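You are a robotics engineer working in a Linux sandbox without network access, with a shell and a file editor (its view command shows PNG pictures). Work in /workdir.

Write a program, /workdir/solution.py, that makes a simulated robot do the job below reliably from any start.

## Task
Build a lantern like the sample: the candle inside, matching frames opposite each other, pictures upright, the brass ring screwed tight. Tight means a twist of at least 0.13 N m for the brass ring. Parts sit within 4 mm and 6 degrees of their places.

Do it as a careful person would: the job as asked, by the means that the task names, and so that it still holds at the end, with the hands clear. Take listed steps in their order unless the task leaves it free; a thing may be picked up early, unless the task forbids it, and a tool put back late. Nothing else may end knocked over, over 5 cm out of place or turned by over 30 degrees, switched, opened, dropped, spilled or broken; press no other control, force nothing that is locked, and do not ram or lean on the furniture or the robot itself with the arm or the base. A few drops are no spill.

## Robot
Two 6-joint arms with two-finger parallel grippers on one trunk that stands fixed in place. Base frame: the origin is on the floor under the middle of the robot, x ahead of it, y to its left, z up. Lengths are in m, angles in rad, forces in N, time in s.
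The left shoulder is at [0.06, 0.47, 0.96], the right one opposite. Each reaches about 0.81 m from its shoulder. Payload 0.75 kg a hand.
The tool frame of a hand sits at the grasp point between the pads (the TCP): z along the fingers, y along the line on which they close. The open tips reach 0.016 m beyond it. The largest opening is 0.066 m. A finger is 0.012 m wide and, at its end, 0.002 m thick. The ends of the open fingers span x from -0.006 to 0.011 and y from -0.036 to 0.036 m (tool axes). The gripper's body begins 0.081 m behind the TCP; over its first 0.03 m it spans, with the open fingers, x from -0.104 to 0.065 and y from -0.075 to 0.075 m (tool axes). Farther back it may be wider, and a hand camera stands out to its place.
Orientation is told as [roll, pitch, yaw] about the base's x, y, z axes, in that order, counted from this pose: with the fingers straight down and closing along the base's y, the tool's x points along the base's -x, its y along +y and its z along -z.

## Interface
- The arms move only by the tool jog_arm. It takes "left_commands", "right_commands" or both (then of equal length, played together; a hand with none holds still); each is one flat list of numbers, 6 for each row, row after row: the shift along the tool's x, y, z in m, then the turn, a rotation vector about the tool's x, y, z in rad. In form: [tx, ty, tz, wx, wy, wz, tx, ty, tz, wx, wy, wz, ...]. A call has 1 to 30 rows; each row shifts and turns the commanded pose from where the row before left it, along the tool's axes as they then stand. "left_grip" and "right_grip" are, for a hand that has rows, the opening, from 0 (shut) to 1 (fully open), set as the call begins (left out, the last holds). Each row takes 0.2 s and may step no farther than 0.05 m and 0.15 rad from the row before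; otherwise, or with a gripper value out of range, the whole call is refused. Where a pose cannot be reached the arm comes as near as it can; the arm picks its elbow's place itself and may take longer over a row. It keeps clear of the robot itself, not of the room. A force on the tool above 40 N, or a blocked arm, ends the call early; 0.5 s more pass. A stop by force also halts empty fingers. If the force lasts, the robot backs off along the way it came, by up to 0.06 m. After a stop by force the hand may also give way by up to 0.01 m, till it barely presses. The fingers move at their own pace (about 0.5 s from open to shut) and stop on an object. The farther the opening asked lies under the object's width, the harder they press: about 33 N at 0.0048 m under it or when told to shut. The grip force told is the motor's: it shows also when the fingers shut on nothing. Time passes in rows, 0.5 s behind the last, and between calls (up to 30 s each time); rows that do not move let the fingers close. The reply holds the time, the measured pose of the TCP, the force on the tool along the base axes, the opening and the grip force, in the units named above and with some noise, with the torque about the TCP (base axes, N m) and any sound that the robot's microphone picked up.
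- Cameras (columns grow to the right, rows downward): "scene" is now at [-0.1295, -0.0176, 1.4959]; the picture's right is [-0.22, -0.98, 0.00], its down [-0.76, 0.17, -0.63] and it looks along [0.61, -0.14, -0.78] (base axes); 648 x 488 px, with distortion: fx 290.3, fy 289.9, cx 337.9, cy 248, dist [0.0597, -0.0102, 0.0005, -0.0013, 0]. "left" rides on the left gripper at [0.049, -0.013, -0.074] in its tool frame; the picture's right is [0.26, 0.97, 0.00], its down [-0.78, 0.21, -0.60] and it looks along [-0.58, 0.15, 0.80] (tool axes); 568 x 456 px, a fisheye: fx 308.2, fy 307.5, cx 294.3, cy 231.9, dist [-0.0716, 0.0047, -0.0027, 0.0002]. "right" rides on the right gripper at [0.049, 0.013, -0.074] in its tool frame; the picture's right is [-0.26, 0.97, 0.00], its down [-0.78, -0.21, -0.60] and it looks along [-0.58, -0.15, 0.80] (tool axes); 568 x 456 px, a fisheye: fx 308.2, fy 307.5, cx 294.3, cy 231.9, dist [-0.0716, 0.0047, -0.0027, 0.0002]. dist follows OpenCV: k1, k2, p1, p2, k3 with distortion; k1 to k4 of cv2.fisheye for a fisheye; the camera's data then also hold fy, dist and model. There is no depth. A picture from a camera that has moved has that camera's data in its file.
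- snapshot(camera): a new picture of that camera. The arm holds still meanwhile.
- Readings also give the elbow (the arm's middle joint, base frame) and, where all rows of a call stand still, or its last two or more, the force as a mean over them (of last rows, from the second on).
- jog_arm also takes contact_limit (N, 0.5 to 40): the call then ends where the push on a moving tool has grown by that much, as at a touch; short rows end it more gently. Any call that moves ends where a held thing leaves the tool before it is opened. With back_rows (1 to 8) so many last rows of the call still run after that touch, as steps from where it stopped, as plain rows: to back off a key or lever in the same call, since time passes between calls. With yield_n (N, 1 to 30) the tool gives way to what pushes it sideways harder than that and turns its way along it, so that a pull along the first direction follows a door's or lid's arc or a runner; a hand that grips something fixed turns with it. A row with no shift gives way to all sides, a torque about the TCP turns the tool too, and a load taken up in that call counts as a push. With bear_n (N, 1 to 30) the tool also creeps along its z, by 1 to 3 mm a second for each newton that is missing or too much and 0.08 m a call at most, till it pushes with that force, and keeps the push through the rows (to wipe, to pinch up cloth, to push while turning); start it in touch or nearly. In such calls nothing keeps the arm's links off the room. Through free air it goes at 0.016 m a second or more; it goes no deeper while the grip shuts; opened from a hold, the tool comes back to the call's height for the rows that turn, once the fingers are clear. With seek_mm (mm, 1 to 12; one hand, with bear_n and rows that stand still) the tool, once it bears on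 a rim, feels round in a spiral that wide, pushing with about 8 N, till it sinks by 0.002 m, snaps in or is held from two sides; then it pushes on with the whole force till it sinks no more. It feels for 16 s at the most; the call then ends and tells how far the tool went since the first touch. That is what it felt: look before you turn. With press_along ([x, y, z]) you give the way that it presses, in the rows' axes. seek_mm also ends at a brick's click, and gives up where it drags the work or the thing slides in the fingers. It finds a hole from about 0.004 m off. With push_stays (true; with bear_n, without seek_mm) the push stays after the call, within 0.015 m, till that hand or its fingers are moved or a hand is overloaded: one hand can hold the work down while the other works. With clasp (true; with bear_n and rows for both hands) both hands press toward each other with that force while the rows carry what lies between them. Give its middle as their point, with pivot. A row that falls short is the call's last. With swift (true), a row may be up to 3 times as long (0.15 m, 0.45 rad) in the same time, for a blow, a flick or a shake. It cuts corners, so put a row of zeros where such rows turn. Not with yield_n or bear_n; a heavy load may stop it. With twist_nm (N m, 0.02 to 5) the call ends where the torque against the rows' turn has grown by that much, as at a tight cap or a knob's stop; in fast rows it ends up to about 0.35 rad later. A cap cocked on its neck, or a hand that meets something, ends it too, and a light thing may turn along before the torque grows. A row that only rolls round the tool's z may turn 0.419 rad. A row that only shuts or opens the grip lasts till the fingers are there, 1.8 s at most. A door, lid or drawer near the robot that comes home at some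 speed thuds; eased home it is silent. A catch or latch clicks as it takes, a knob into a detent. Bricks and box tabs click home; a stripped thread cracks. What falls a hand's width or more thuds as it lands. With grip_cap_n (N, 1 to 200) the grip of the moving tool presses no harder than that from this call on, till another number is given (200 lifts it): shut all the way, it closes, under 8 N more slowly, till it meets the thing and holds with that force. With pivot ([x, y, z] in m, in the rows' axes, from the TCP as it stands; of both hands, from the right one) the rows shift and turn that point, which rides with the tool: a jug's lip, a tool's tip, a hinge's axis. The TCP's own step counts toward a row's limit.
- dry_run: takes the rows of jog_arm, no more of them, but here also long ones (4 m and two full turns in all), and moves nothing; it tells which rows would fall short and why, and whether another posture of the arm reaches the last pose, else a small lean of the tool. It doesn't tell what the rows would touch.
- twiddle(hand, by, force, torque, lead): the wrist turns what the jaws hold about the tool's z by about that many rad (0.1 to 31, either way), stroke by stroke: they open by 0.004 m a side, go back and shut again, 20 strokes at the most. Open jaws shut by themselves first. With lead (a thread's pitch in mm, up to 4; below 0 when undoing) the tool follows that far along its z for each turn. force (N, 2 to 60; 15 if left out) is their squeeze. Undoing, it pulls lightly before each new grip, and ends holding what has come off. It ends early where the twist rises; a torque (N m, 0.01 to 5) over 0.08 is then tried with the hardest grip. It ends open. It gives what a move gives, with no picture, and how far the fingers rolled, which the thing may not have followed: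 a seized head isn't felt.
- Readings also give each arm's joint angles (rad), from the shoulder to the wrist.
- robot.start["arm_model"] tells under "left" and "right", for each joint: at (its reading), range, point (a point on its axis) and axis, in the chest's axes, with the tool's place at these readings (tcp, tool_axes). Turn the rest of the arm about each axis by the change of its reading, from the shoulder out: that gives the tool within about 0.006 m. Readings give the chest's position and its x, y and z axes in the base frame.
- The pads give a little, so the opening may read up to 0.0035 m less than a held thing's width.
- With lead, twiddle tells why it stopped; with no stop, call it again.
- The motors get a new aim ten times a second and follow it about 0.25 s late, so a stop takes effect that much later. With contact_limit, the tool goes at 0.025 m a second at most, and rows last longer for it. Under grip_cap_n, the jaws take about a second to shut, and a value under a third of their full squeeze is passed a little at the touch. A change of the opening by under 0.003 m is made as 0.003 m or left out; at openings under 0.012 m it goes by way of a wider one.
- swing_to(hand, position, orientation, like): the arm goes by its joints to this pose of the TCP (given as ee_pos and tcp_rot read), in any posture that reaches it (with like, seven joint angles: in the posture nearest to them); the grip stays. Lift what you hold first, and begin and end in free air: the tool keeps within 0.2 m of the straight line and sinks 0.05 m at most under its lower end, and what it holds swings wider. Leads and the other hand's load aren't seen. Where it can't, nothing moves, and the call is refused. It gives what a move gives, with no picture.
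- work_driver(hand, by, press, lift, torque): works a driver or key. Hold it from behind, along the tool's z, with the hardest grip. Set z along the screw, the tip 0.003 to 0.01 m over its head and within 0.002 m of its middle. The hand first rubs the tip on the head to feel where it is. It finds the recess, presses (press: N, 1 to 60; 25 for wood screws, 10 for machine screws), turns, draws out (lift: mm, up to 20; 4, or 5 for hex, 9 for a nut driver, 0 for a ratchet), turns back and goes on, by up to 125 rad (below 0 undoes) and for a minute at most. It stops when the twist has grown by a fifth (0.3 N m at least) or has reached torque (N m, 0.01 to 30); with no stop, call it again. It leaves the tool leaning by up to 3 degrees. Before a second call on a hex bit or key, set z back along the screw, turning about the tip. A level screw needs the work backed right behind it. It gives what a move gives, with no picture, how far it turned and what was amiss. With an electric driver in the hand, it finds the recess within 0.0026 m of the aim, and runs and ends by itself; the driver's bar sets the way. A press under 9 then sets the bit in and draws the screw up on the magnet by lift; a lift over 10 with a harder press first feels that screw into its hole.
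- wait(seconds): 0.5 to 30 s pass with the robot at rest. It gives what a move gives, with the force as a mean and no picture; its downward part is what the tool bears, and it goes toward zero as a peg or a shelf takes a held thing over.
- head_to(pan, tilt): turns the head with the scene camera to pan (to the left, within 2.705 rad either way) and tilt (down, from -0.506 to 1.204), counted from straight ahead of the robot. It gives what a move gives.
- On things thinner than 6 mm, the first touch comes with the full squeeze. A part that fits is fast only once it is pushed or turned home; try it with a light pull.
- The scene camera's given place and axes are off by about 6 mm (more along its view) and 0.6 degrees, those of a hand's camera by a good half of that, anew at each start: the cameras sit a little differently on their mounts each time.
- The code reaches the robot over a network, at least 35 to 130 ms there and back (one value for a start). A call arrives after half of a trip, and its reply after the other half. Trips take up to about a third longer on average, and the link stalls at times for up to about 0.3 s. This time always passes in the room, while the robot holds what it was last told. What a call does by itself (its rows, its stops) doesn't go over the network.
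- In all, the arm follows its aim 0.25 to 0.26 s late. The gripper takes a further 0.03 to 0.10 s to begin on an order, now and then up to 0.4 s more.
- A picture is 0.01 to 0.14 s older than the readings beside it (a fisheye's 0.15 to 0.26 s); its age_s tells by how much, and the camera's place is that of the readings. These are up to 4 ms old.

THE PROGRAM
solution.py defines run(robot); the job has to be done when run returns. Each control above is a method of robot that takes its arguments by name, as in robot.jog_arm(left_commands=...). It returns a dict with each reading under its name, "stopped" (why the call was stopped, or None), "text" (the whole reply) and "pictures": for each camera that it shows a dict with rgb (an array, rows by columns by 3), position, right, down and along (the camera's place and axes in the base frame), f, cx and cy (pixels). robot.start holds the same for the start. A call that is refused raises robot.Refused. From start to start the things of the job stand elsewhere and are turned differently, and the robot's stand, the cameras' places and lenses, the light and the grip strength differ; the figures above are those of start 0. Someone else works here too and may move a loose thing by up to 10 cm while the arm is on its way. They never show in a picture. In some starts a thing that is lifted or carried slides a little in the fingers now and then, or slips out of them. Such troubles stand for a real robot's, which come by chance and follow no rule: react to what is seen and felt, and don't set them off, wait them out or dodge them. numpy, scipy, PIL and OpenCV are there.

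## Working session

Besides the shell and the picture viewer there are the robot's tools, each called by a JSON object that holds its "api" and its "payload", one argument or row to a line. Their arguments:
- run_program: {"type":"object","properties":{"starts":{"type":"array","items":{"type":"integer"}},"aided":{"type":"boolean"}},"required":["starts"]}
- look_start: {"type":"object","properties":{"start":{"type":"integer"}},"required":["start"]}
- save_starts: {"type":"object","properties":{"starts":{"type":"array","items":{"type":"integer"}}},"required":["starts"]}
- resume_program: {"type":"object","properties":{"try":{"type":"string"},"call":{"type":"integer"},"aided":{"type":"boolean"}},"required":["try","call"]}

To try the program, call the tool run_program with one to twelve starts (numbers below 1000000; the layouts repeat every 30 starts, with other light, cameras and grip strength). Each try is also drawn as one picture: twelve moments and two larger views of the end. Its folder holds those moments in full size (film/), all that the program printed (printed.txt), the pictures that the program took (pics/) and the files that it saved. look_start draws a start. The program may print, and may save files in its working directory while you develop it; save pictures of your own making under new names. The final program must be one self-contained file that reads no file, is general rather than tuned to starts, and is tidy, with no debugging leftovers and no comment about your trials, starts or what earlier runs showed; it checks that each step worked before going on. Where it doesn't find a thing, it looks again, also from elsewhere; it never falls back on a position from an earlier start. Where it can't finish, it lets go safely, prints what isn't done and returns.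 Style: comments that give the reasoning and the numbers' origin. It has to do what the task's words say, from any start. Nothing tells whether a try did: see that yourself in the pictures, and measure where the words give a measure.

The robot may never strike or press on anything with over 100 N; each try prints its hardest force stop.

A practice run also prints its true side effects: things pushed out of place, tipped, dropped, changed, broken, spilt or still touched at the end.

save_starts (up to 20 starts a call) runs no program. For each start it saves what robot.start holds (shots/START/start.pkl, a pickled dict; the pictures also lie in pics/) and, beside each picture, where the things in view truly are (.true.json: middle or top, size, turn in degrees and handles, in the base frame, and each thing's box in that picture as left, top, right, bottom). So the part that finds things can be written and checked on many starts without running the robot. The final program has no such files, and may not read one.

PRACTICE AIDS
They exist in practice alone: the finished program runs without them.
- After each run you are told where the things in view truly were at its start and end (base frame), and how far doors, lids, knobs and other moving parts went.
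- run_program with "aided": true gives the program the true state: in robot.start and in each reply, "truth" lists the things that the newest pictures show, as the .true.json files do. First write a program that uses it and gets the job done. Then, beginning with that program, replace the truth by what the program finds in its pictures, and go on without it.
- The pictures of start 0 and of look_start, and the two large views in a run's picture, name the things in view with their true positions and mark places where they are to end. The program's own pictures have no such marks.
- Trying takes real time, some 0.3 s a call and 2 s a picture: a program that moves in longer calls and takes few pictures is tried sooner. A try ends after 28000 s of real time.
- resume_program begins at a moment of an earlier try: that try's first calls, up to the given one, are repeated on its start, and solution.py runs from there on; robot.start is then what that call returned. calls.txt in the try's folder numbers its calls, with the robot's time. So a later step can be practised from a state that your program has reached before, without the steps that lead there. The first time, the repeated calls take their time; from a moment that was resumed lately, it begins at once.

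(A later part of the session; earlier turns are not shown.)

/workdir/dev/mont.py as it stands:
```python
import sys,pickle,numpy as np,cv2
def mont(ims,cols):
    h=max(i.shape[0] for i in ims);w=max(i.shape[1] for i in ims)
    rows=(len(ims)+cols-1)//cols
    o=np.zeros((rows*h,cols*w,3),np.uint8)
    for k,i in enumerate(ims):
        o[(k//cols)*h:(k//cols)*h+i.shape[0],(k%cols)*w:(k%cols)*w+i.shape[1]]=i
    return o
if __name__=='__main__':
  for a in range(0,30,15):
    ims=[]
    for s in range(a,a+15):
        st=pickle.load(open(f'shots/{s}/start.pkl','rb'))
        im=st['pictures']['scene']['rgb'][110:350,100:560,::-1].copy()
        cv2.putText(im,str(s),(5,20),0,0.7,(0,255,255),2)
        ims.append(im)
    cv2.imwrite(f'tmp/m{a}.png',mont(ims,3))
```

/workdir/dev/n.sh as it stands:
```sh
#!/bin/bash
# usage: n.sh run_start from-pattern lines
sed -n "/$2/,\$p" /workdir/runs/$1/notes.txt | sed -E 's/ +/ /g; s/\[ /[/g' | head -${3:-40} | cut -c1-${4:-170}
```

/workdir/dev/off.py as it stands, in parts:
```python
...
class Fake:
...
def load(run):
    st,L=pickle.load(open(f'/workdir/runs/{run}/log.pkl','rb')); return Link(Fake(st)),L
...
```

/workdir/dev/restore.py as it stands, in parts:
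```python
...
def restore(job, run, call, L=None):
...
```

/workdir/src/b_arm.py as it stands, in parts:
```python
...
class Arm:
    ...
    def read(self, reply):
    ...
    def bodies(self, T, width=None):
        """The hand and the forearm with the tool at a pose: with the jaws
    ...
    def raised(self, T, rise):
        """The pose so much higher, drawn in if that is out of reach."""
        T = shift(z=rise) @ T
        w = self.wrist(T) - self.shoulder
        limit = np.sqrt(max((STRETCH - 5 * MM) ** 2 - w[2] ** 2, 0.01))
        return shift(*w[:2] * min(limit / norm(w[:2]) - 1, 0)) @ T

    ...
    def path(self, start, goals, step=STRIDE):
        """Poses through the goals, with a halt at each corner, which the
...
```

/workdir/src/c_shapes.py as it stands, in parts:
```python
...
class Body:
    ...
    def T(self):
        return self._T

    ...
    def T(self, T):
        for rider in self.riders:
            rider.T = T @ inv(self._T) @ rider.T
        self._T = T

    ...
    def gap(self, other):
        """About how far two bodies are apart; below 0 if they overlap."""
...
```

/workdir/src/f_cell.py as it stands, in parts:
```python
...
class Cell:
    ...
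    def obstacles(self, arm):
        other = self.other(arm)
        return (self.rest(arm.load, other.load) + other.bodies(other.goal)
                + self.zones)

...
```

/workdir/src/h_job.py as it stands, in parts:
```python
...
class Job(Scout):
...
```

{"api": "run_program", "payload": {
  "starts": [80,72,67,45,74,64,60,57],
  "aided": true
}}

```text
start 80: the program ran to its end; ended at 1144 s after 782 calls; force stops 0; side effects: none; picture: runs/020_start80/film.png
truly, at the start (base frame, m): lantern base middle [0.475, -0.059, 0.763], turned -102.0 degrees; square post middle [0.412, 0.099, 0.815], turned -87.0 degrees; tree frame middle [0.407, 0.192, 0.814], turned -87.0 degrees; square post middle [0.464, 0.101, 0.815], turned -87.0 degrees; tree frame middle [0.459, 0.194, 0.814], turned -87.0 degrees; square post middle [0.516, 0.104, 0.815], turned -87.0 degrees; star frame middle [0.511, 0.197, 0.814], turned -87.0 degrees; square post middle [0.568, 0.107, 0.815], turned -87.0 degrees; star frame middle [0.563, 0.2, 0.814], turned -87.0 degrees; cream candle middle [0.525, -0.237, 0.786], turned 119.0 degrees; lantern roof middle [0.489, -0.346, 0.789], turned -94.0 degrees; brass ring middle [0.44, -0.21, 0.764], turned -99.0 degrees; lantern parts tray middle [0.492, -0.306, 0.755], turned -94.0 degrees; slotted board middle [0.487, 0.161, 0.759], turned -87.0 degrees; masking tape scrap middle [0.626, -0.318, 0.751], turned 131.0 degrees
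truly, at the end (base frame, m): lantern base middle [0.423, -0.029, 0.763], turned -99.0 degrees; tree frame middle [0.416, -0.079, 0.821], turned -9.0 degrees; square post middle [0.366, -0.071, 0.822], turned 171.0 degrees; tree frame middle [0.431, 0.02, 0.821], turned -9.0 degrees; square post middle [0.48, 0.013, 0.822], turned -99.0 degrees; star frame middle [0.472, -0.037, 0.821], turned -99.0 degrees; square post middle [0.381, 0.028, 0.822], turned -98.0 degrees; star frame middle [0.374, -0.022, 0.821], turned -99.0 degrees; cream candle middle [0.423, -0.03, 0.794], turned 139.0 degrees; lantern roof middle [0.423, -0.028, 0.905], turned -9.0 degrees; brass ring middle [0.423, -0.028, 0.954], turned 73.0 degrees; lantern parts tray middle [0.49, -0.31, 0.755], turned -95.0 degrees; sample lantern middle [0.529, -0.552, 0.877], turned -94.0 degrees; slotted board middle [0.487, 0.161, 0.759], turned -87.0 degrees
truly, parts that move: lower right frame tab turns from 0 (shut) to 100 (open) degrees: -0 at the start, -0 to -0 on the way, -0 at the end; bottom left frame tab turns from 0 (shut) to 100 (open) degrees: 92 at the start, 92 to 92 on the way, 92 at the end; lower left frame tab turns from 0 (shut) to 100 (open) degrees: 92 at the start, 92 to 92 on the way, 92 at the end; bottom right frame tab turns from 0 (shut) to 100 (open) degrees: -0 at the start, -0 to -0 on the way, -0 at the end

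start 72: the program ran to its end; ended at 1093 s after 780 calls; force stops 0; side effects: none; picture: runs/020_start72/film.png
truly, at the start (base frame, m): lantern base middle [0.43, -0.089, 0.763], turned -8.0 degrees; square post middle [0.382, 0.084, 0.815], turned -89.0 degrees; tree frame middle [0.38, 0.177, 0.814], turned -89.0 degrees; square post middle [0.434, 0.085, 0.815], turned -89.0 degrees; tree frame middle [0.432, 0.178, 0.814], turned -89.0 degrees; square post middle [0.486, 0.087, 0.815], turned -89.0 degrees; star frame middle [0.484, 0.18, 0.814], turned -89.0 degrees; square post middle [0.538, 0.088, 0.815], turned -89.0 degrees; star frame middle [0.536, 0.181, 0.814], turned -89.0 degrees; cream candle middle [0.485, -0.274, 0.786], turned -93.0 degrees; lantern roof middle [0.439, -0.397, 0.789], turned -93.0 degrees; brass ring middle [0.433, -0.285, 0.764], turned 133.0 degrees; lantern parts tray middle [0.441, -0.357, 0.755], turned -93.0 degrees; cotton rag middle [0.675, 0.575, 0.753], its own corners [[0.608, 0.635, 0.751], [0.608, 0.628, 0.753], [0.61, 0.629, 0.754], [0.614, 0.633, 0.756]], 27% lying open
truly, at the end (base frame, m): lantern base middle [0.389, -0.044, 0.763], turned -11.0 degrees; tree frame middle [0.38, -0.093, 0.821], turned -11.0 degrees; square post middle [0.331, -0.083, 0.822], turned -101.0 degrees; tree frame middle [0.398, 0.005, 0.821], turned -11.0 degrees; square post middle [0.447, -0.004, 0.822], turned -100.0 degrees; star frame middle [0.438, -0.053, 0.821], turned -101.0 degrees; square post middle [0.349, 0.015, 0.822], turned 170.0 degrees; star frame middle [0.34, -0.035, 0.821], turned -101.0 degrees; cream candle middle [0.388, -0.043, 0.794], turned -73.0 degrees; lantern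 roof middle [0.39, -0.043, 0.905], turned -11.0 degrees; brass ring middle [0.39, -0.043, 0.954], turned 65.0 degrees; lantern parts tray middle [0.435, -0.357, 0.755], turned -94.0 degrees; sample lantern middle [0.427, -0.613, 0.877], turned -110.0 degrees; slotted board middle [0.458, 0.144, 0.759], turned -89.0 degrees; masking tape scrap middle [0.576, -0.368, 0.751], turned 131.0 degrees
truly, parts that move: bottom right frame tab turns from 0 (shut) to 100 (open) degrees: -0 at the start, -0 to -0 on the way, -0 at the end; bottom left frame tab turns from 0 (shut) to 100 (open) degrees: 92 at the start, 92 to 92 on the way, 92 at the end; upper left frame tab turns from 0 (shut) to 100 (open) degrees: -0 at the start, -0 to -0 on the way, -0 at the end; lower left frame tab turns from 0 (shut) to 100 (open) degrees: 92 at the start, 92 to 92 on the way, 92 at the end

start 67: the program ran to its end; ended at 1110 s after 769 calls; force stops 0; side effects: none; picture: runs/020_start67/film.png
truly, at the start (base frame, m): lantern base middle [0.416, -0.098, 0.763], turned 28.0 degrees; square post middle [0.379, 0.082, 0.815], turned -81.0 degrees; tree frame middle [0.364, 0.173, 0.814], turned -81.0 degrees; square post middle [0.43, 0.09, 0.815], turned -81.0 degrees; tree frame middle [0.415, 0.182, 0.814], turned -81.0 degrees; square post middle [0.482, 0.098, 0.815], turned -81.0 degrees; star frame middle [0.467, 0.19, 0.814], turned -81.0 degrees; square post middle [0.533, 0.107, 0.815], turned -81.0 degrees; star frame middle [0.518, 0.198, 0.814], turned -81.0 degrees; cream candle middle [0.438, -0.268, 0.786], turned 8.0 degrees; lantern roof middle [0.423, -0.398, 0.789], turned -89.0 degrees; brass ring middle [0.501, -0.263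, 0.766], turned 39.0 degrees; slotted board middle [0.447, 0.151, 0.759], turned -81.0 degrees; lantern parts tray middle [0.423, -0.358, 0.755], turned -89.0 degrees; masking tape scrap middle [0.576, -0.368, 0.751], turned 131.0 degrees; masking tape scrap middle [0.593, 0.171, 0.752], turned -155.0 degrees
truly, at the end (base frame, m): lantern base middle [0.359, -0.049, 0.763], turned -10.0 degrees; tree frame middle [0.351, -0.099, 0.821], turned -10.0 degrees; square post middle [0.302, -0.09, 0.822], turned -99.0 degrees; tree frame middle [0.368, 0.0, 0.821], turned -10.0 degrees; square post middle [0.417, -0.009, 0.822], turned -9.0 degrees; star frame middle [0.409, -0.058, 0.821], turned -99.0 degrees; square post middle [0.318, 0.009, 0.822], turned -99.0 degrees; star frame middle [0.31, -0.041, 0.821], turned -100.0 degrees; lantern roof middle [0.36, -0.049, 0.905], turned -10.0 degrees; brass ring middle [0.36, -0.049, 0.954], turned 60.0 degrees; lantern parts tray middle [0.422, -0.362, 0.755], turned -91.0 degrees; slotted board middle [0.446, 0.151, 0.759], turned -81.0 degrees; sample lantern middle [0.496, -0.594, 0.877], turned -92.0 degrees; masking tape scrap middle [0.576, -0.368, 0.751], turned 131.0 degrees
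truly, parts that move: lower left frame tab turns from 0 (shut) to 100 (open) degrees: 92 at the start, 92 to 92 on the way, 92 at the end; lower right frame tab turns from 0 (shut) to 100 (open) degrees: -0 at the start, -0 to -0 on the way, -0 at the end; bottom left frame tab turns from 0 (shut) to 100 (open) degrees: 92 at the start, 92 to 92 on the way, 92 at the end; bottom right frame tab turns from 0 (shut) to 100 (open) degrees: -0 at the start, -0 to -0 on the way, -0 at the end

start 45: the program ran to its end; ended at 1128 s after 802 calls; force stops 0; side effects: none; picture: runs/020_start45/film.png
truly, at the start (base frame, m): lantern base middle [0.332, 0.008, 0.763], turned 77.0 degrees; square post middle [0.256, 0.171, 0.815], turned -94.0 degrees; tree frame middle [0.262, 0.263, 0.814], turned -94.0 degrees; square post middle [0.308, 0.167, 0.815], turned -94.0 degrees; tree frame middle [0.314, 0.26, 0.814], turned -94.0 degrees; square post middle [0.36, 0.164, 0.815], turned -94.0 degrees; star frame middle [0.366, 0.256, 0.814], turned -94.0 degrees; square post middle [0.411, 0.16, 0.815], turned -94.0 degrees; star frame middle [0.418, 0.253, 0.814], turned -94.0 degrees; cream candle middle [0.371, -0.173, 0.786], turned -50.0 degrees; lantern roof middle [0.357, -0.286, 0.789], turned -88.0 degrees; brass ring middle [0.312, -0.163, 0.78], turned -88.0 degrees; masking tape scrap middle [0.493, 0.271, 0.752], turned -155.0 degrees; slotted board middle [0.337, 0.223, 0.759], turned -94.0 degrees; masking tape strip middle [0.582, 0.413, 0.762], its own corners [[0.518, 0.441, 0.75], [0.645, 0.432, 0.751], [0.645, 0.432, 0.774], [0.518, 0.441, 0.773]], 17% lying open; masking tape roll middle [0.59, 0.455, 0.762], turned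 -70.0 degrees
truly, at the end (base frame, m): lantern base middle [0.267, 0.04, 0.763], turned 80.0 degrees; square post middle [0.308, -0.018, 0.822], turned -100.0 degrees; tree frame middle [0.258, -0.01, 0.821], turned -10.0 degrees; square post middle [0.209, -0.001, 0.822], turned -100.0 degrees; tree frame middle [0.275, 0.089, 0.821], turned -10.0 degrees; square post middle [0.325, 0.08, 0.822], turned 170.0 degrees; star frame middle [0.316, 0.031, 0.821], turned -100.0 degrees; square post middle [0.226, 0.098, 0.822], turned 170.0 degrees; star frame middle [0.217, 0.048, 0.821], turned -100.0 degrees; cream candle middle [0.267, 0.039, 0.794], turned -33.0 degrees; lantern roof middle [0.266, 0.041, 0.905], turned -10.0 degrees; brass ring middle [0.266, 0.041, 0.954], turned 60.0 degrees; sample lantern middle [0.366, -0.508, 0.877], turned -107.0 degrees; lantern parts tray middle [0.35, -0.246, 0.755], turned -89.0 degrees; slotted board middle [0.337, 0.223, 0.759], turned -94.0 degrees; masking tape scrap middle [0.476, -0.268, 0.751], turned 131.0 degrees
truly, parts that move: bottom left frame tab turns from 0 (shut) to 100 (open) degrees: 92 at the start, 92 to 92 on the way, 92 at the end; bottom right frame tab turns from 0 (shut) to 100 (open) degrees: -0 at the start, -0 to -0 on the way, -0 at the end; lower right frame tab turns from 0 (shut) to 100 (open) degrees: -0 at the start, -0 to -0 on the way, -0 at the end; lower left frame tab turns from 0 (shut) to 100 (open) degrees: 92 at the start, 92 to 92 on the way, 92 at the end
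Trying again: the right arm was stopped on its way.

start 74: the program ran to its end; ended at 1163 s after 812 calls; force stops 0; side effects: none; picture: runs/020_start74/film.png
truly, at the start (base frame, m): lantern base middle [0.479, 0.037, 0.763], turned 33.0 degrees; square post middle [0.385, 0.194, 0.815], turned -86.0 degrees; tree frame middle [0.379, 0.287, 0.814], turned -86.0 degrees; square post middle [0.437, 0.197, 0.815], turned -86.0 degrees; tree frame middle [0.431, 0.29, 0.814], turned -86.0 degrees; square post middle [0.489, 0.201, 0.815], turned -86.0 degrees; star frame middle [0.483, 0.294, 0.814], turned -86.0 degrees; square post middle [0.541, 0.204, 0.815], turned -86.0 degrees; star frame middle [0.535, 0.297, 0.814], turned -86.0 degrees; cream candle middle [0.439, -0.131, 0.786], turned -164.0 degrees; lantern roof middle [0.431, -0.249, 0.789], turned -90.0 degrees; brass ring middle [0.391, -0.124, 0.78], turned -90.0 degrees; slotted board middle [0.459, 0.257, 0.759], turned -86.0 degrees; lantern parts tray middle [0.431, -0.209, 0.755], turned -90.0 degrees; masking tape scrap middle [0.593, 0.271, 0.752], turned -155.0 degrees; masking tape strip middle [0.682, 0.413, 0.762], its own corners [[0.618, 0.442, 0.75], [0.745, 0.432, 0.751], [0.745, 0.432, 0.774], [0.618, 0.442, 0.773]], 17% lying open
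truly, at the end (base frame, m): lantern base middle [0.408, 0.042, 0.763], turned -9.0 degrees; tree frame middle [0.4, -0.007, 0.821], turned -9.0 degrees; square post middle [0.351, 0.001, 0.822], turned 171.0 degrees; tree frame middle [0.415, 0.092, 0.821], turned -9.0 degrees; square post middle [0.465, 0.084, 0.822], turned -98.0 degrees; star frame middle [0.457, 0.035, 0.821], turned -98.0 degrees; square post middle [0.366, 0.1, 0.822], turned -98.0 degrees; star frame middle [0.358, 0.05, 0.821], turned -99.0 degrees; cream candle middle [0.408, 0.043, 0.794], turned -154.0 degrees; lantern roof middle [0.407, 0.044, 0.905], turned -9.0 degrees; brass ring middle [0.407, 0.044, 0.954], turned 69.0 degrees; sample lantern middle [0.469, -0.508, 0.877], turned -91.0 degrees; lantern parts tray middle [0.424, -0.209, 0.755], turned -91.0 degrees; slotted board middle [0.459, 0.257, 0.759], turned -86.0 degrees; masking tape scrap middle [0.576, -0.268, 0.751], turned 131.0 degrees; masking tape scrap middle [0.593, 0.271, 0.752], turned -155.0 degrees
truly, parts that move: bottom right frame tab turns from 0 (shut) to 100 (open) degrees: -0 at the start, -0 to -0 on the way, -0 at the end; bottom left frame tab turns from 0 (shut) to 100 (open) degrees: 92 at the start, 92 to 92 on the way, 92 at the end; lower right frame tab turns from 0 (shut) to 100 (open) degrees: -0 at the start, -0 to -0 on the way, -0 at the end; lower left frame tab turns from 0 (shut) to 100 (open) degrees: 92 at the start, 92 to 92 on the way, 92 at the end
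Trying again: the candle is not where it was.

start 64: the program ran to its end; ended at 1210 s after 845 calls; force stops 0; side effects: none; picture: runs/020_start64/film.png
truly, at the start (base frame, m): lantern base middle [0.484, -0.104, 0.763], turned -21.0 degrees; square post middle [0.37, 0.058, 0.815], turned -96.0 degrees; tree frame middle [0.38, 0.15, 0.814], turned -96.0 degrees; square post middle [0.422, 0.052, 0.815], turned -96.0 degrees; tree frame middle [0.432, 0.144, 0.814], turned -96.0 degrees; square post middle [0.473, 0.046, 0.815], turned -96.0 degrees; star frame middle [0.484, 0.139, 0.814], turned -96.0 degrees; square post middle [0.525, 0.04, 0.815], turned -96.0 degrees; star frame middle [0.535, 0.133, 0.814], turned -96.0 degrees; cream candle middle [0.473, -0.27, 0.786], turned -89.0 degrees; lantern roof middle [0.435, -0.396, 0.789], turned -89.0 degrees; brass ring middle [0.361, -0.248, 0.766], turned 144.0 degrees; lantern parts tray middle [0.434, -0.356, 0.755], turned -89.0 degrees; cotton rag middle [0.675, 0.575, 0.753], its own corners [[0.608, 0.635, 0.751], [0.608, 0.628, 0.753], [0.61, 0.629, 0.754], [0.614, 0.633, 0.756]], 27% lying open; masking tape scrap middle [0.576, -0.368, 0.751], turned 131.0 degrees; sample lantern middle [0.417, -0.586, 0.877], turned -89.0 degrees
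truly, at the end (base frame, m): lantern base middle [0.385, -0.061, 0.763], turned -10.0 degrees; tree frame middle [0.376, -0.111, 0.821], turned 170.0 degrees; square post middle [0.327, -0.102, 0.822], turned -101.0 degrees; tree frame middle [0.394, -0.012, 0.821], turned -10.0 degrees; square post middle [0.443, -0.022, 0.822], turned -101.0 degrees; star frame middle [0.434, -0.07, 0.821], turned -100.0 degrees; square post middle [0.345, -0.003, 0.822], turned 170.0 degrees; star frame middle [0.336, -0.052, 0.821], turned -100.0 degrees; lantern roof middle [0.384, -0.06, 0.905], turned -11.0 degrees; brass ring middle [0.384, -0.06, 0.954], turned 62.0 degrees; lantern parts tray middle [0.427, -0.355, 0.755], turned -90.0 degrees; sample lantern middle [0.417, -0.586, 0.877], turned -89.0 degrees; slotted board middle [0.454, 0.106, 0.759], turned -96.0 degrees; masking tape scrap middle [0.576, -0.368, 0.751], turned 131.0 degrees
truly, parts that move: lower right frame tab turns from 0 (shut) to 100 (open) degrees: -0 at the start, -0 to -0 on the way, -0 at the end; bottom right frame tab turns from 0 (shut) to 100 (open) degrees: -0 at the start, -0 to -0 on the way, -0 at the end; bottom left frame tab turns from 0 (shut) to 100 (open) degrees: 92 at the start, 92 to 92 on the way, 92 at the end; lower left frame tab turns from 0 (shut) to 100 (open) degrees: 92 at the start, 92 to 92 on the way, 92 at the end; upper left frame tab turns from 0 (shut) to 100 (open) degrees: -0 at the start, -0 to -0 on the way, -0 at the end
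Trying again: the candle is not where it was.

start 60: the program ran to its end; ended at 1060 s after 755 calls; force stops 0; side effects: none; picture: runs/020_start60/film.png
truly, at the start (base frame, m): lantern base middle [0.422, -0.083, 0.763], turned 156.0 degrees; square post middle [0.377, 0.089, 0.815], turned -82.0 degrees; tree frame middle [0.365, 0.181, 0.814], turned -82.0 degrees; square post middle [0.429, 0.096, 0.815], turned -82.0 degrees; tree frame middle [0.416, 0.188, 0.814], turned -82.0 degrees; square post middle [0.48, 0.103, 0.815], turned -82.0 degrees; star frame middle [0.468, 0.195, 0.814], turned -82.0 degrees; square post middle [0.532, 0.11, 0.815], turned -82.0 degrees; star frame middle [0.52, 0.202, 0.814], turned -82.0 degrees; cream candle middle [0.471, -0.267, 0.786], turned -91.0 degrees; lantern roof middle [0.43, -0.392, 0.789], turned -91.0 degrees; brass ring middle [0.391, -0.266, 0.78], turned -91.0 degrees; slotted board middle [0.447, 0.157, 0.759], turned -82.0 degrees; masking tape scrap middle [0.593, 0.171, 0.752], turned -155.0 degrees; lantern parts tray middle [0.43, -0.352, 0.755], turned -91.0 degrees
truly, at the end (base frame, m): lantern base middle [0.369, -0.033, 0.763], turned 169.0 degrees; tree frame middle [0.359, -0.082, 0.821], turned -11.0 degrees; square post middle [0.31, -0.072, 0.822], turned -100.0 degrees; tree frame middle [0.378, 0.016, 0.821], turned -11.0 degrees; square post middle [0.428, 0.007, 0.822], turned -10.0 degrees; star frame middle [0.418, -0.043, 0.821], turned -101.0 degrees; square post middle [0.33, 0.025, 0.822], turned 169.0 degrees; star frame middle [0.32, -0.023, 0.821], turned -101.0 degrees; lantern roof middle [0.369, -0.031, 0.905], turned -11.0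 degrees; brass ring middle [0.369, -0.031, 0.954], turned 64.0 degrees; lantern parts tray middle [0.431, -0.362, 0.755], turned -91.0 degrees; sample lantern middle [0.438, -0.594, 0.877], turned -90.0 degrees; slotted board middle [0.447, 0.157, 0.759], turned -83.0 degrees; masking tape scrap middle [0.576, -0.368, 0.751], turned 131.0 degrees
truly, parts that move: bottom right frame tab turns from 0 (shut) to 100 (open) degrees: -0 at the start, -0 to -0 on the way, -0 at the end; bottom left frame tab turns from 0 (shut) to 100 (open) degrees: 92 at the start, 92 to 92 on the way, 92 at the end; lower right frame tab turns from 0 (shut) to 100 (open) degrees: -0 at the start, -0 to -0 on the way, -0 at the end; lower left frame tab turns from 0 (shut) to 100 (open) degrees: 92 at the start, 92 to 92 on the way, 92 at the end

start 57: the program ran to its end; ended at 1078 s after 751 calls; force stops 0; side effects: none; picture: runs/020_start57/film.png
truly, at the start (base frame, m): lantern base middle [0.534, -0.004, 0.763], turned 160.0 degrees; square post middle [0.419, 0.149, 0.815], turned -90.0 degrees; tree frame middle [0.419, 0.242, 0.814], turned -90.0 degrees; square post middle [0.471, 0.149, 0.815], turned -90.0 degrees; tree frame middle [0.471, 0.242, 0.814], turned -90.0 degrees; square post middle [0.523, 0.149, 0.815], turned -90.0 degrees; star frame middle [0.523, 0.242, 0.814], turned -90.0 degrees; square post middle [0.575, 0.148, 0.815], turned -90.0 degrees; star frame middle [0.575, 0.241, 0.814], turned -90.0 degrees; cream candle middle [0.564, -0.198, 0.786], turned -179.0 degrees; lantern roof middle [0.491, -0.324, 0.789], turned -96.0 degrees; brass ring middle [0.465, -0.196, 0.78], turned -96.0 degrees; lantern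 parts tray middle [0.496, -0.285, 0.755], turned -96.0 degrees; masking tape scrap middle [0.626, -0.318, 0.751], turned 131.0 degrees
truly, at the end (base frame, m): lantern base middle [0.432, 0.033, 0.763], turned 171.0 degrees; tree frame middle [0.424, -0.017, 0.821], turned -9.0 degrees; square post middle [0.375, -0.008, 0.822], turned 171.0 degrees; tree frame middle [0.44, 0.082, 0.821], turned -9.0 degrees; square post middle [0.489, 0.073, 0.822], turned -99.0 degrees; star frame middle [0.481, 0.024, 0.821], turned -99.0 degrees; square post middle [0.391, 0.09, 0.822], turned -99.0 degrees; star frame middle [0.383, 0.041, 0.821], turned -99.0 degrees; cream candle middle [0.431, 0.033, 0.794], turned -158.0 degrees; lantern roof middle [0.431, 0.035, 0.905], turned -9.0 degrees; brass ring middle [0.431, 0.035, 0.954], turned 76.0 degrees; lantern parts tray middle [0.493, -0.285, 0.755], turned -97.0 degrees; slotted board middle [0.497, 0.207, 0.759], turned -90.0 degrees; sample lantern middle [0.519, -0.567, 0.877], turned -82.0 degrees
truly, parts that move: lower right frame tab turns from 0 (shut) to 100 (open) degrees: -0 at the start, -0 to -0 on the way, -0 at the end; bottom right frame tab turns from 0 (shut) to 100 (open) degrees: -0 at the start, -0 to -0 on the way, -0 at the end; bottom left frame tab turns from 0 (shut) to 100 (open) degrees: 92 at the start, 92 to 92 on the way, 92 at the end; lower left frame tab turns from 0 (shut) to 100 (open) degrees: 92 at the start, 92 to 92 on the way, 92 at the end; upper left frame tab turns from 0 (shut) to 100 (open) degrees: -0 at the start, -0 to -0 on the way, -0 at the end
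```

```bash
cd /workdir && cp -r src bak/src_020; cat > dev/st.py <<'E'
import sys,re,glob
for d in sorted(glob.glob(f'/workdir/runs/{sys.argv[1]}_start*')):
    try: T=open(d+'/notes.txt').read().split('\n')
    except OSError: continue
    out=[];cur=None; rolls=[]
    for l in T:
        w=l.split()
        if len(w)<2: continue
        if w[1]=='=====' : out.append(' '+(w[3][0] if w[3]=='frame' else w[2][:2] if w[2][0] in 'rc' else w[2][0])+':')
        elif w[1]=='hover': out.append('.')
        elif w[1]=='jiggled': out.append('j')
        elif w[1]=='TROUBLE': out.append(f' <{w[0]} {" ".join(w[2:])}> ')
        elif w[1]=='hemmed': out.append('h')
        elif w[1]=='!!': out.append(' !!'+w[0]+re.sub(r"'?\w+ joints allow[^\]]*\]\"?,?",'',l.split('!!')[1])[:110]+' ')
        elif w[1]=='roll': rolls.append((float(w[5]),float(w[6])))
        elif w[1]=='stroke': out.append('s')
        elif w[1]=='tight': out.append(f'[{rolls[-1][0]}|'+' '.join(f'{r[1]}' for r in rolls[-4:])+f' h{float(l.replace("["," ").replace("]"," ").split()[4])-57.8:.1f}]')
    print(d.split('start')[1],''.join(out))
E
python3 dev/st.py 020
```

```text
45  ca:. !![138] jog_arm [" 'stopped in row 3 (right hand): the held thing left the tool; the commanded pose is now the measur  <[138] the right arm was stopped on its way> .ssssssss[-0.02|0.08 0.17 0.28 0.36 h-1.3] p:. p:.jj. p:. p:. f:.j.jj. f:. f:. f:.j.j ro:.
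57 h ca:..ssssssss[-0.02|0.1 0.17 0.25 0.32 h0.2] p:. p:. p:. p:. f:. f:. f:. f:.jj. ro:.
60  ca:..ssssssss[-0.07|0.06 0.09 0.24 0.32 h-0.1] p:. p:.j p:. p:. f:. f:.j f:. f:.j. ro:hhhh.
64  ca: <[88] the candle is not where it was>  ca:. ri: ri:.ssssssss[-0.04|0.13 0.2 0.24 0.48 h-0.8] p:. p:. p:. p:. f:. f:.j.jj.j. f:. f:. ro:hhhh.
67  ca:. ri:.ssssssss[-0.03|0.14 0.22 0.3 0.64 h-0.5] p:. p:. p:. p:. f:. f:. f:. f:.j ro:hhhh.
72  ca:. ri:.ssssssss[0.03|0.09 0.15 0.29 0.33 h-0.7] p:. p:. p:. p:. f:.j f:. f:. f:.jj. ro:hhhh.
74  ca: <[89] the candle is not where it was>  ca:..ssssssss[0.0|0.05 0.13 0.24 0.47 h-0.5] p:.j p:. p:. p:. f:.j. f:. f:. f:.j.j.j.j. ro:.
80 h ca:. ri:.ssssssss[0.01|0.11 0.24 0.27 0.53 h-0.5] p:. p:. p:.j. p:.j f:.j f:. f:. f:. ro:hhhh.
```

```bash
cd /workdir && dev/n.sh 020_start45 'match ring' 22 150; dev/n.sh 020_start60 '===== roof' 22 150; cat > tmp/p.py <<'E'
exec(open('/workdir/dev/off.py').read()); exec(open('/workdir/dev/restore.py').read())
def NOTE(*a): print(*a)
st,L=pickle.load(open('/workdir/runs/020_start60/log.pkl','rb'))
for i in range(725,745):
    n,k,r,s=L[i]; print(i+1,n,len(k.get('left_commands',[]))//6,len(k.get('right_commands',[]))//6,s['right']['goal'][:3,3],s['left']['goal'][:3,3])
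E
python3 tmp/p.py
```

```text
[124] match ring 0.6 [-6.04 -1.33 0.13 106.82 -171.09 1639.41]
[130] match ring 0.7 [-1.34 -0.96 -2.13 48.75 171.95 -39.99]
[130] ring [312.66 -160.46 777.54] 0.3359965172332821
[134] match ring 0.6 [0.24 0.5 0.09 11.78 15.57 -7.08]
[137] take miss [0.84 0.31 2.89 -1.82 0.89 -0.03]
[138] !! jog_arm ["right joints allow a turn about the tool's z of: [3.665, -2.269]", 'stopped in row 3 (right hand): the held thing left the tool; th
[138] TROUBLE the right arm was stopped on its way
[145] match ring 0.62 [0.94 -1.29 -0.17 -8.72 12.02 32.09]
[148] take miss [1.18 0.6 3.69 -1.34 1.95 2.33]
[150] width 0.0051 21.4
[157] sight 0.68 [0.87 -0.3 3.45 2.57 -17.86 -3.33] 0.9 [0.22 -0.36 0.99 -4.28 0.72 1.16] [1.31 0.12 -1.44]
[163] sight 0.69 [0.16 0.03 -0.39 -1.2 -15.21 -1.33] 0.91 [0.07 -0.15 0.4 -3.43 2.87 -0.31] [1.91 0.97 -0.45]
[166] hover [0.24 -0.08 2.31 -1.14 -0.76 1.88]
[167] try 0 [0.02 -0.01 -4.02 -0.74 -1.2 1.78]
[171] sight 0.69 [0.23 0.28 0.32 1.02 -15.08 -1.35] 0.9 [0.12 -0.43 -0.23 -4.67 4.35 3.39] [1.58 0.72 -0.1 ]
[171] seen [0.57 0.02 -3.48 0.3 -16.27 0.44]
[171] stroke 0 height 4.7 [357.86 -284.11] 2.4
[173] roll -117 lag 8.8 -0.01 0.1 [1.2 -0.3 9.4] 0.0051 [0.21 0.29 -0.19]
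[174] roll -105 lag 6.3 -0.01 0.02 [-2.6 -0.5 5.8] 0.0051 [0.32 0.51 -0.2 ]
[175] roll -93 lag 8.7 -0.01 0.03 [-0.7 0. 5.3] 0.0051 [0.33 0.51 -0.22]
[176] roll -81 lag 8.2 -0.01 0.03 [-1.6 0.4 6.1] 0.0051 [0.42 0.49 -0.29]
[177] roll -69 lag 8.6 -0.01 0.03 [-0.3 0.2 5.5] 0.0051 [0.51 0.6 -0.2 ]
[714] ===== roof right tilt 0 0
[719] match roof 0.83 [0.42 -0.2 -0.02 -1.53 -3.78 -0.78]
[722] take miss [-0.22 1.04 -0.68 -2.21 -0.87 1.02]
[723] width 0.0354 32.6
[724] lifted [-1.99 -0.68 -4.15] [-0.7 -0.2 -8.2]
[724] hemmed in
[725] hemmed in
[726] hemmed in
[727] hemmed in
[735] sight 0.82 [-1.11 0.26 -5.05 0.29 17.38 -1.25] 0.72 [-1.03 0.36 -1.18 -1.88 -2.93 -1.86] [0.87 0.01 -1.08]
[741] sight 0.82 [0.12 0.01 0.08 0.09 -0.88 1.26] 0.72 [0.04 -0.58 -0.91 -7.43 -5.35 2.53] [0.45 -0.27 -0.68]
[744] hover 0 [0.56 -0.05 4.4 -0.2 0.17 -1.59]
[745] try [1.68 -0.94 -0.98 -1.81 -4.14 4.46]
[746] try [1.46 -0.65 -7.08 -1.44 -3.51 4.68]
[752] sight 0.87 [0.89 -0.69 0.42 1.54 -3.21 5.51] 0.75 [-0.36 0.23 1.84 0.73 -0.23 0.65] [1.11 -1.31 -0.27]
[752] final [1.65 -0.43 -1.43 -3.54 4.98 4.85]
726 jog_arm 0 3 [ 0.45 -0.4   0.89] [0.3  0.34 1.08]
727 jog_arm 0 3 [ 0.45 -0.4   0.92] [0.3  0.34 1.08]
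728 jog_arm 0 3 [ 0.45 -0.4   0.95] [0.3  0.34 1.08]
729 jog_arm 0 21 [ 0.37 -0.03  0.97] [0.3  0.34 1.08]
730 jog_arm 12 0 [ 0.37 -0.03  0.97] [0.27 0.14 1.02]
731 jog_arm 1 0 [ 0.37 -0.03  0.97] [0.27 0.14 1.02]
732 wait 0 0 [ 0.37 -0.03  0.97] [0.27 0.14 1.02]
733 snapshot 0 0 [ 0.37 -0.03  0.97] [0.27 0.14 1.02]
734 wait 0 0 [ 0.37 -0.03  0.97] [0.27 0.14 1.02]
735 snapshot 0 0 [ 0.37 -0.03  0.97] [0.27 0.14 1.02]
736 jog_arm 0 3 [ 0.37 -0.03  0.97] [0.27 0.14 1.02]
737 jog_arm 0 3 [ 0.37 -0.03  0.96] [0.27 0.14 1.02]
738 wait 0 0 [ 0.37 -0.03  0.96] [0.27 0.14 1.02]
739 snapshot 0 0 [ 0.37 -0.03  0.96] [0.27 0.14 1.02]
740 wait 0 0 [ 0.37 -0.03  0.96] [0.27 0.14 1.02]
741 snapshot 0 0 [ 0.37 -0.03  0.96] [0.27 0.14 1.02]
742 jog_arm 0 3 [ 0.37 -0.03  0.95] [0.27 0.14 1.02]
743 jog_arm 0 3 [ 0.37 -0.03  0.95] [0.27 0.14 1.02]
744 jog_arm 0 3 [ 0.37 -0.03  0.94] [0.27 0.14 1.02]
745 jog_arm 0 5 [ 0.37 -0.03  0.94] [0.27 0.14 1.02]
```

```bash
cd /workdir && cat > tmp/p.py <<'E'
exec(open('/workdir/dev/off.py').read()); exec(open('/workdir/dev/restore.py').read())
def NOTE(*a): print(*a)
st,L=pickle.load(open('/workdir/runs/020_start60/log.pkl','rb')); job=Job(Fake(st)); restore(job,'',719,L)
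print(L[137][2]['text'][-10:] if 0 else '')
arm=job.right; e=L[723][3]['right']; arm.goal=e['goal']; arm.hold=e['hold']; arm.load=job.roof; arm.width=e['width']; job.left.goal=L[723][3]['left']['goal']
goal=L[728][3]['right']['goal']; obs=job.obstacles(arm)
def worst(T):
    g, a, b = min((b.gap(o), b.name, o.name) for b in arm.bodies(T) for o in obs); return f'{g*1e3:.0f}:{a}-{b}'
z=goal[2,3]; way=[arm.raised(T, z - T[2, 3]) for T in (arm.goal, goal)]
print([worst(T) for T in arm.path(arm.goal,way)])
print([ (b.name,b.T[:3,3]) for b in obs if b.name=='sample'])
st,L=pickle.load(open('/workdir/runs/020_start45/log.pkl','rb')); print([l for l in L[137][2]['text'].split('\n') if 'stopped' in l], L[137][2]['stopped'])
E
python3 tmp/p.py
```

```text
['9:load-sample', '16:load-sample', '9:load-sample', '15:load-sample', '9:load-sample', '9:load-sample', '11:load-sample', '11:load-sample', '14:load-sample', '21:load-sample', '25:load-sample', '25:load-sample', '29:load-sample', '45:load-post', '45:load-post', '32:load-post', '32:load-post', '32:load-post', '32:load-post', '32:load-post', '32:load-post', '32:load-post', '32:load-post', '32:load-post']
[('sample', array([ 0.45, -0.59,  0.9 ]))]
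['stopped in row 3 (right hand): the held thing left the tool; the commanded pose is now the measured one'] stopped in row 3 (right hand): the held thing left the tool; the commanded pose is now the measured one
```

```bash
cd /workdir && wc -l src/* && cat dev/mk.sh && cat dev/dbg.py && cat dev/e12.py
```

```text
   96 src/a_geometry.py
  304 src/b_arm.py
  244 src/c_shapes.py
  313 src/d_vision.py
   77 src/e_survey.py
  150 src/f_cell.py
  237 src/g_scout.py
  468 src/h_job.py
 1889 total
#!/bin/bash
# usage: mk.sh [extra files]  -> solution.py
cd /workdir; cat src/[a-z]_*.py "$@" > solution.py; python3 -m py_compile solution.py && wc -l solution.py

# ---- development logging (not part of the final program)
import pickle, time
np.set_printoptions(precision=2, suppress=True, linewidth=170)
LOG = []
CELL = []
_init = Cell.__init__
def _init2(self, robot): _init(self, robot); CELL.append(self)
Cell.__init__ = _init2
_notes = open('notes.txt', 'w')
def NOTE(*a):
    print(f'[{len(LOG)}]', *a, file=_notes, flush=True)
_call = Link.call
def _logged(self, name, **k):
    r = _call(self, name, **k)
    st = {a.hand: dict(q=a.q.copy(), aim=a.aim.copy(), goal=a.goal.copy(), tool=a.tool(), hold=a.hold.copy(), off=a.offsets.copy(), mount=a.mount.copy(), width=a.width, trim=a.trim.copy(), way=a.way.copy()) for a in self.arms}
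    if name == 'snapshot' and CELL: st['things'] = [(t.name, t.T.copy(), [a.hand for a in self.arms if a.load is t]) for t in CELL[0].things]
    LOG.append((name, k, r, st))
    if r.get('stopped') or 'out of reach' in r['text'] or 'sound' in r['text'] or 'heard' in r['text']:
        NOTE('  !!', name, [l for l in r['text'].split('\n') if not l.startswith(('left_', 'right_', 'chest', 'head', 'time'))])
    return r
Link.call = _logged
def save_log(robot):
    pickle.dump((robot.start, LOG), open('log.pkl', 'wb'))
_travel = Cell.travel
def _travel_logged(self, arm, goal):
    try: _travel(self, arm, goal)
    except Trouble:
        obs = self.obstacles(arm)
        def worst(T):
            g, a, b = min((b.gap(o), b.name, o.name) for b in arm.bodies(T) for o in obs); return f'{g*1e3:.0f}:{a}-{b}'
        NOTE('no way', arm.hand, arm.goal[:3, 3], arm.ik(arm.goal), worst(arm.goal), '->', goal[:3, 3], arm.ik(goal), worst(goal))
        for z in max(arm.goal[2, 3], goal[2, 3]) + np.array([0, .06, .12]):
            way = [arm.raised(T, z - T[2, 3]) for T in (arm.goal, goal)]
            P = arm.path(arm.goal, way + [goal])
            NOTE('   ', P and [worst(T) for T in P][::2])
        raise
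Cell.travel = _travel_logged
def run(robot):
    job=Job(robot)
    try: job.build(); job.link.call('snapshot',camera='scene')
    except Trouble as e: print('TROUBLE',e); NOTE('GIVE UP',e)
    finally: save_log(robot)
```

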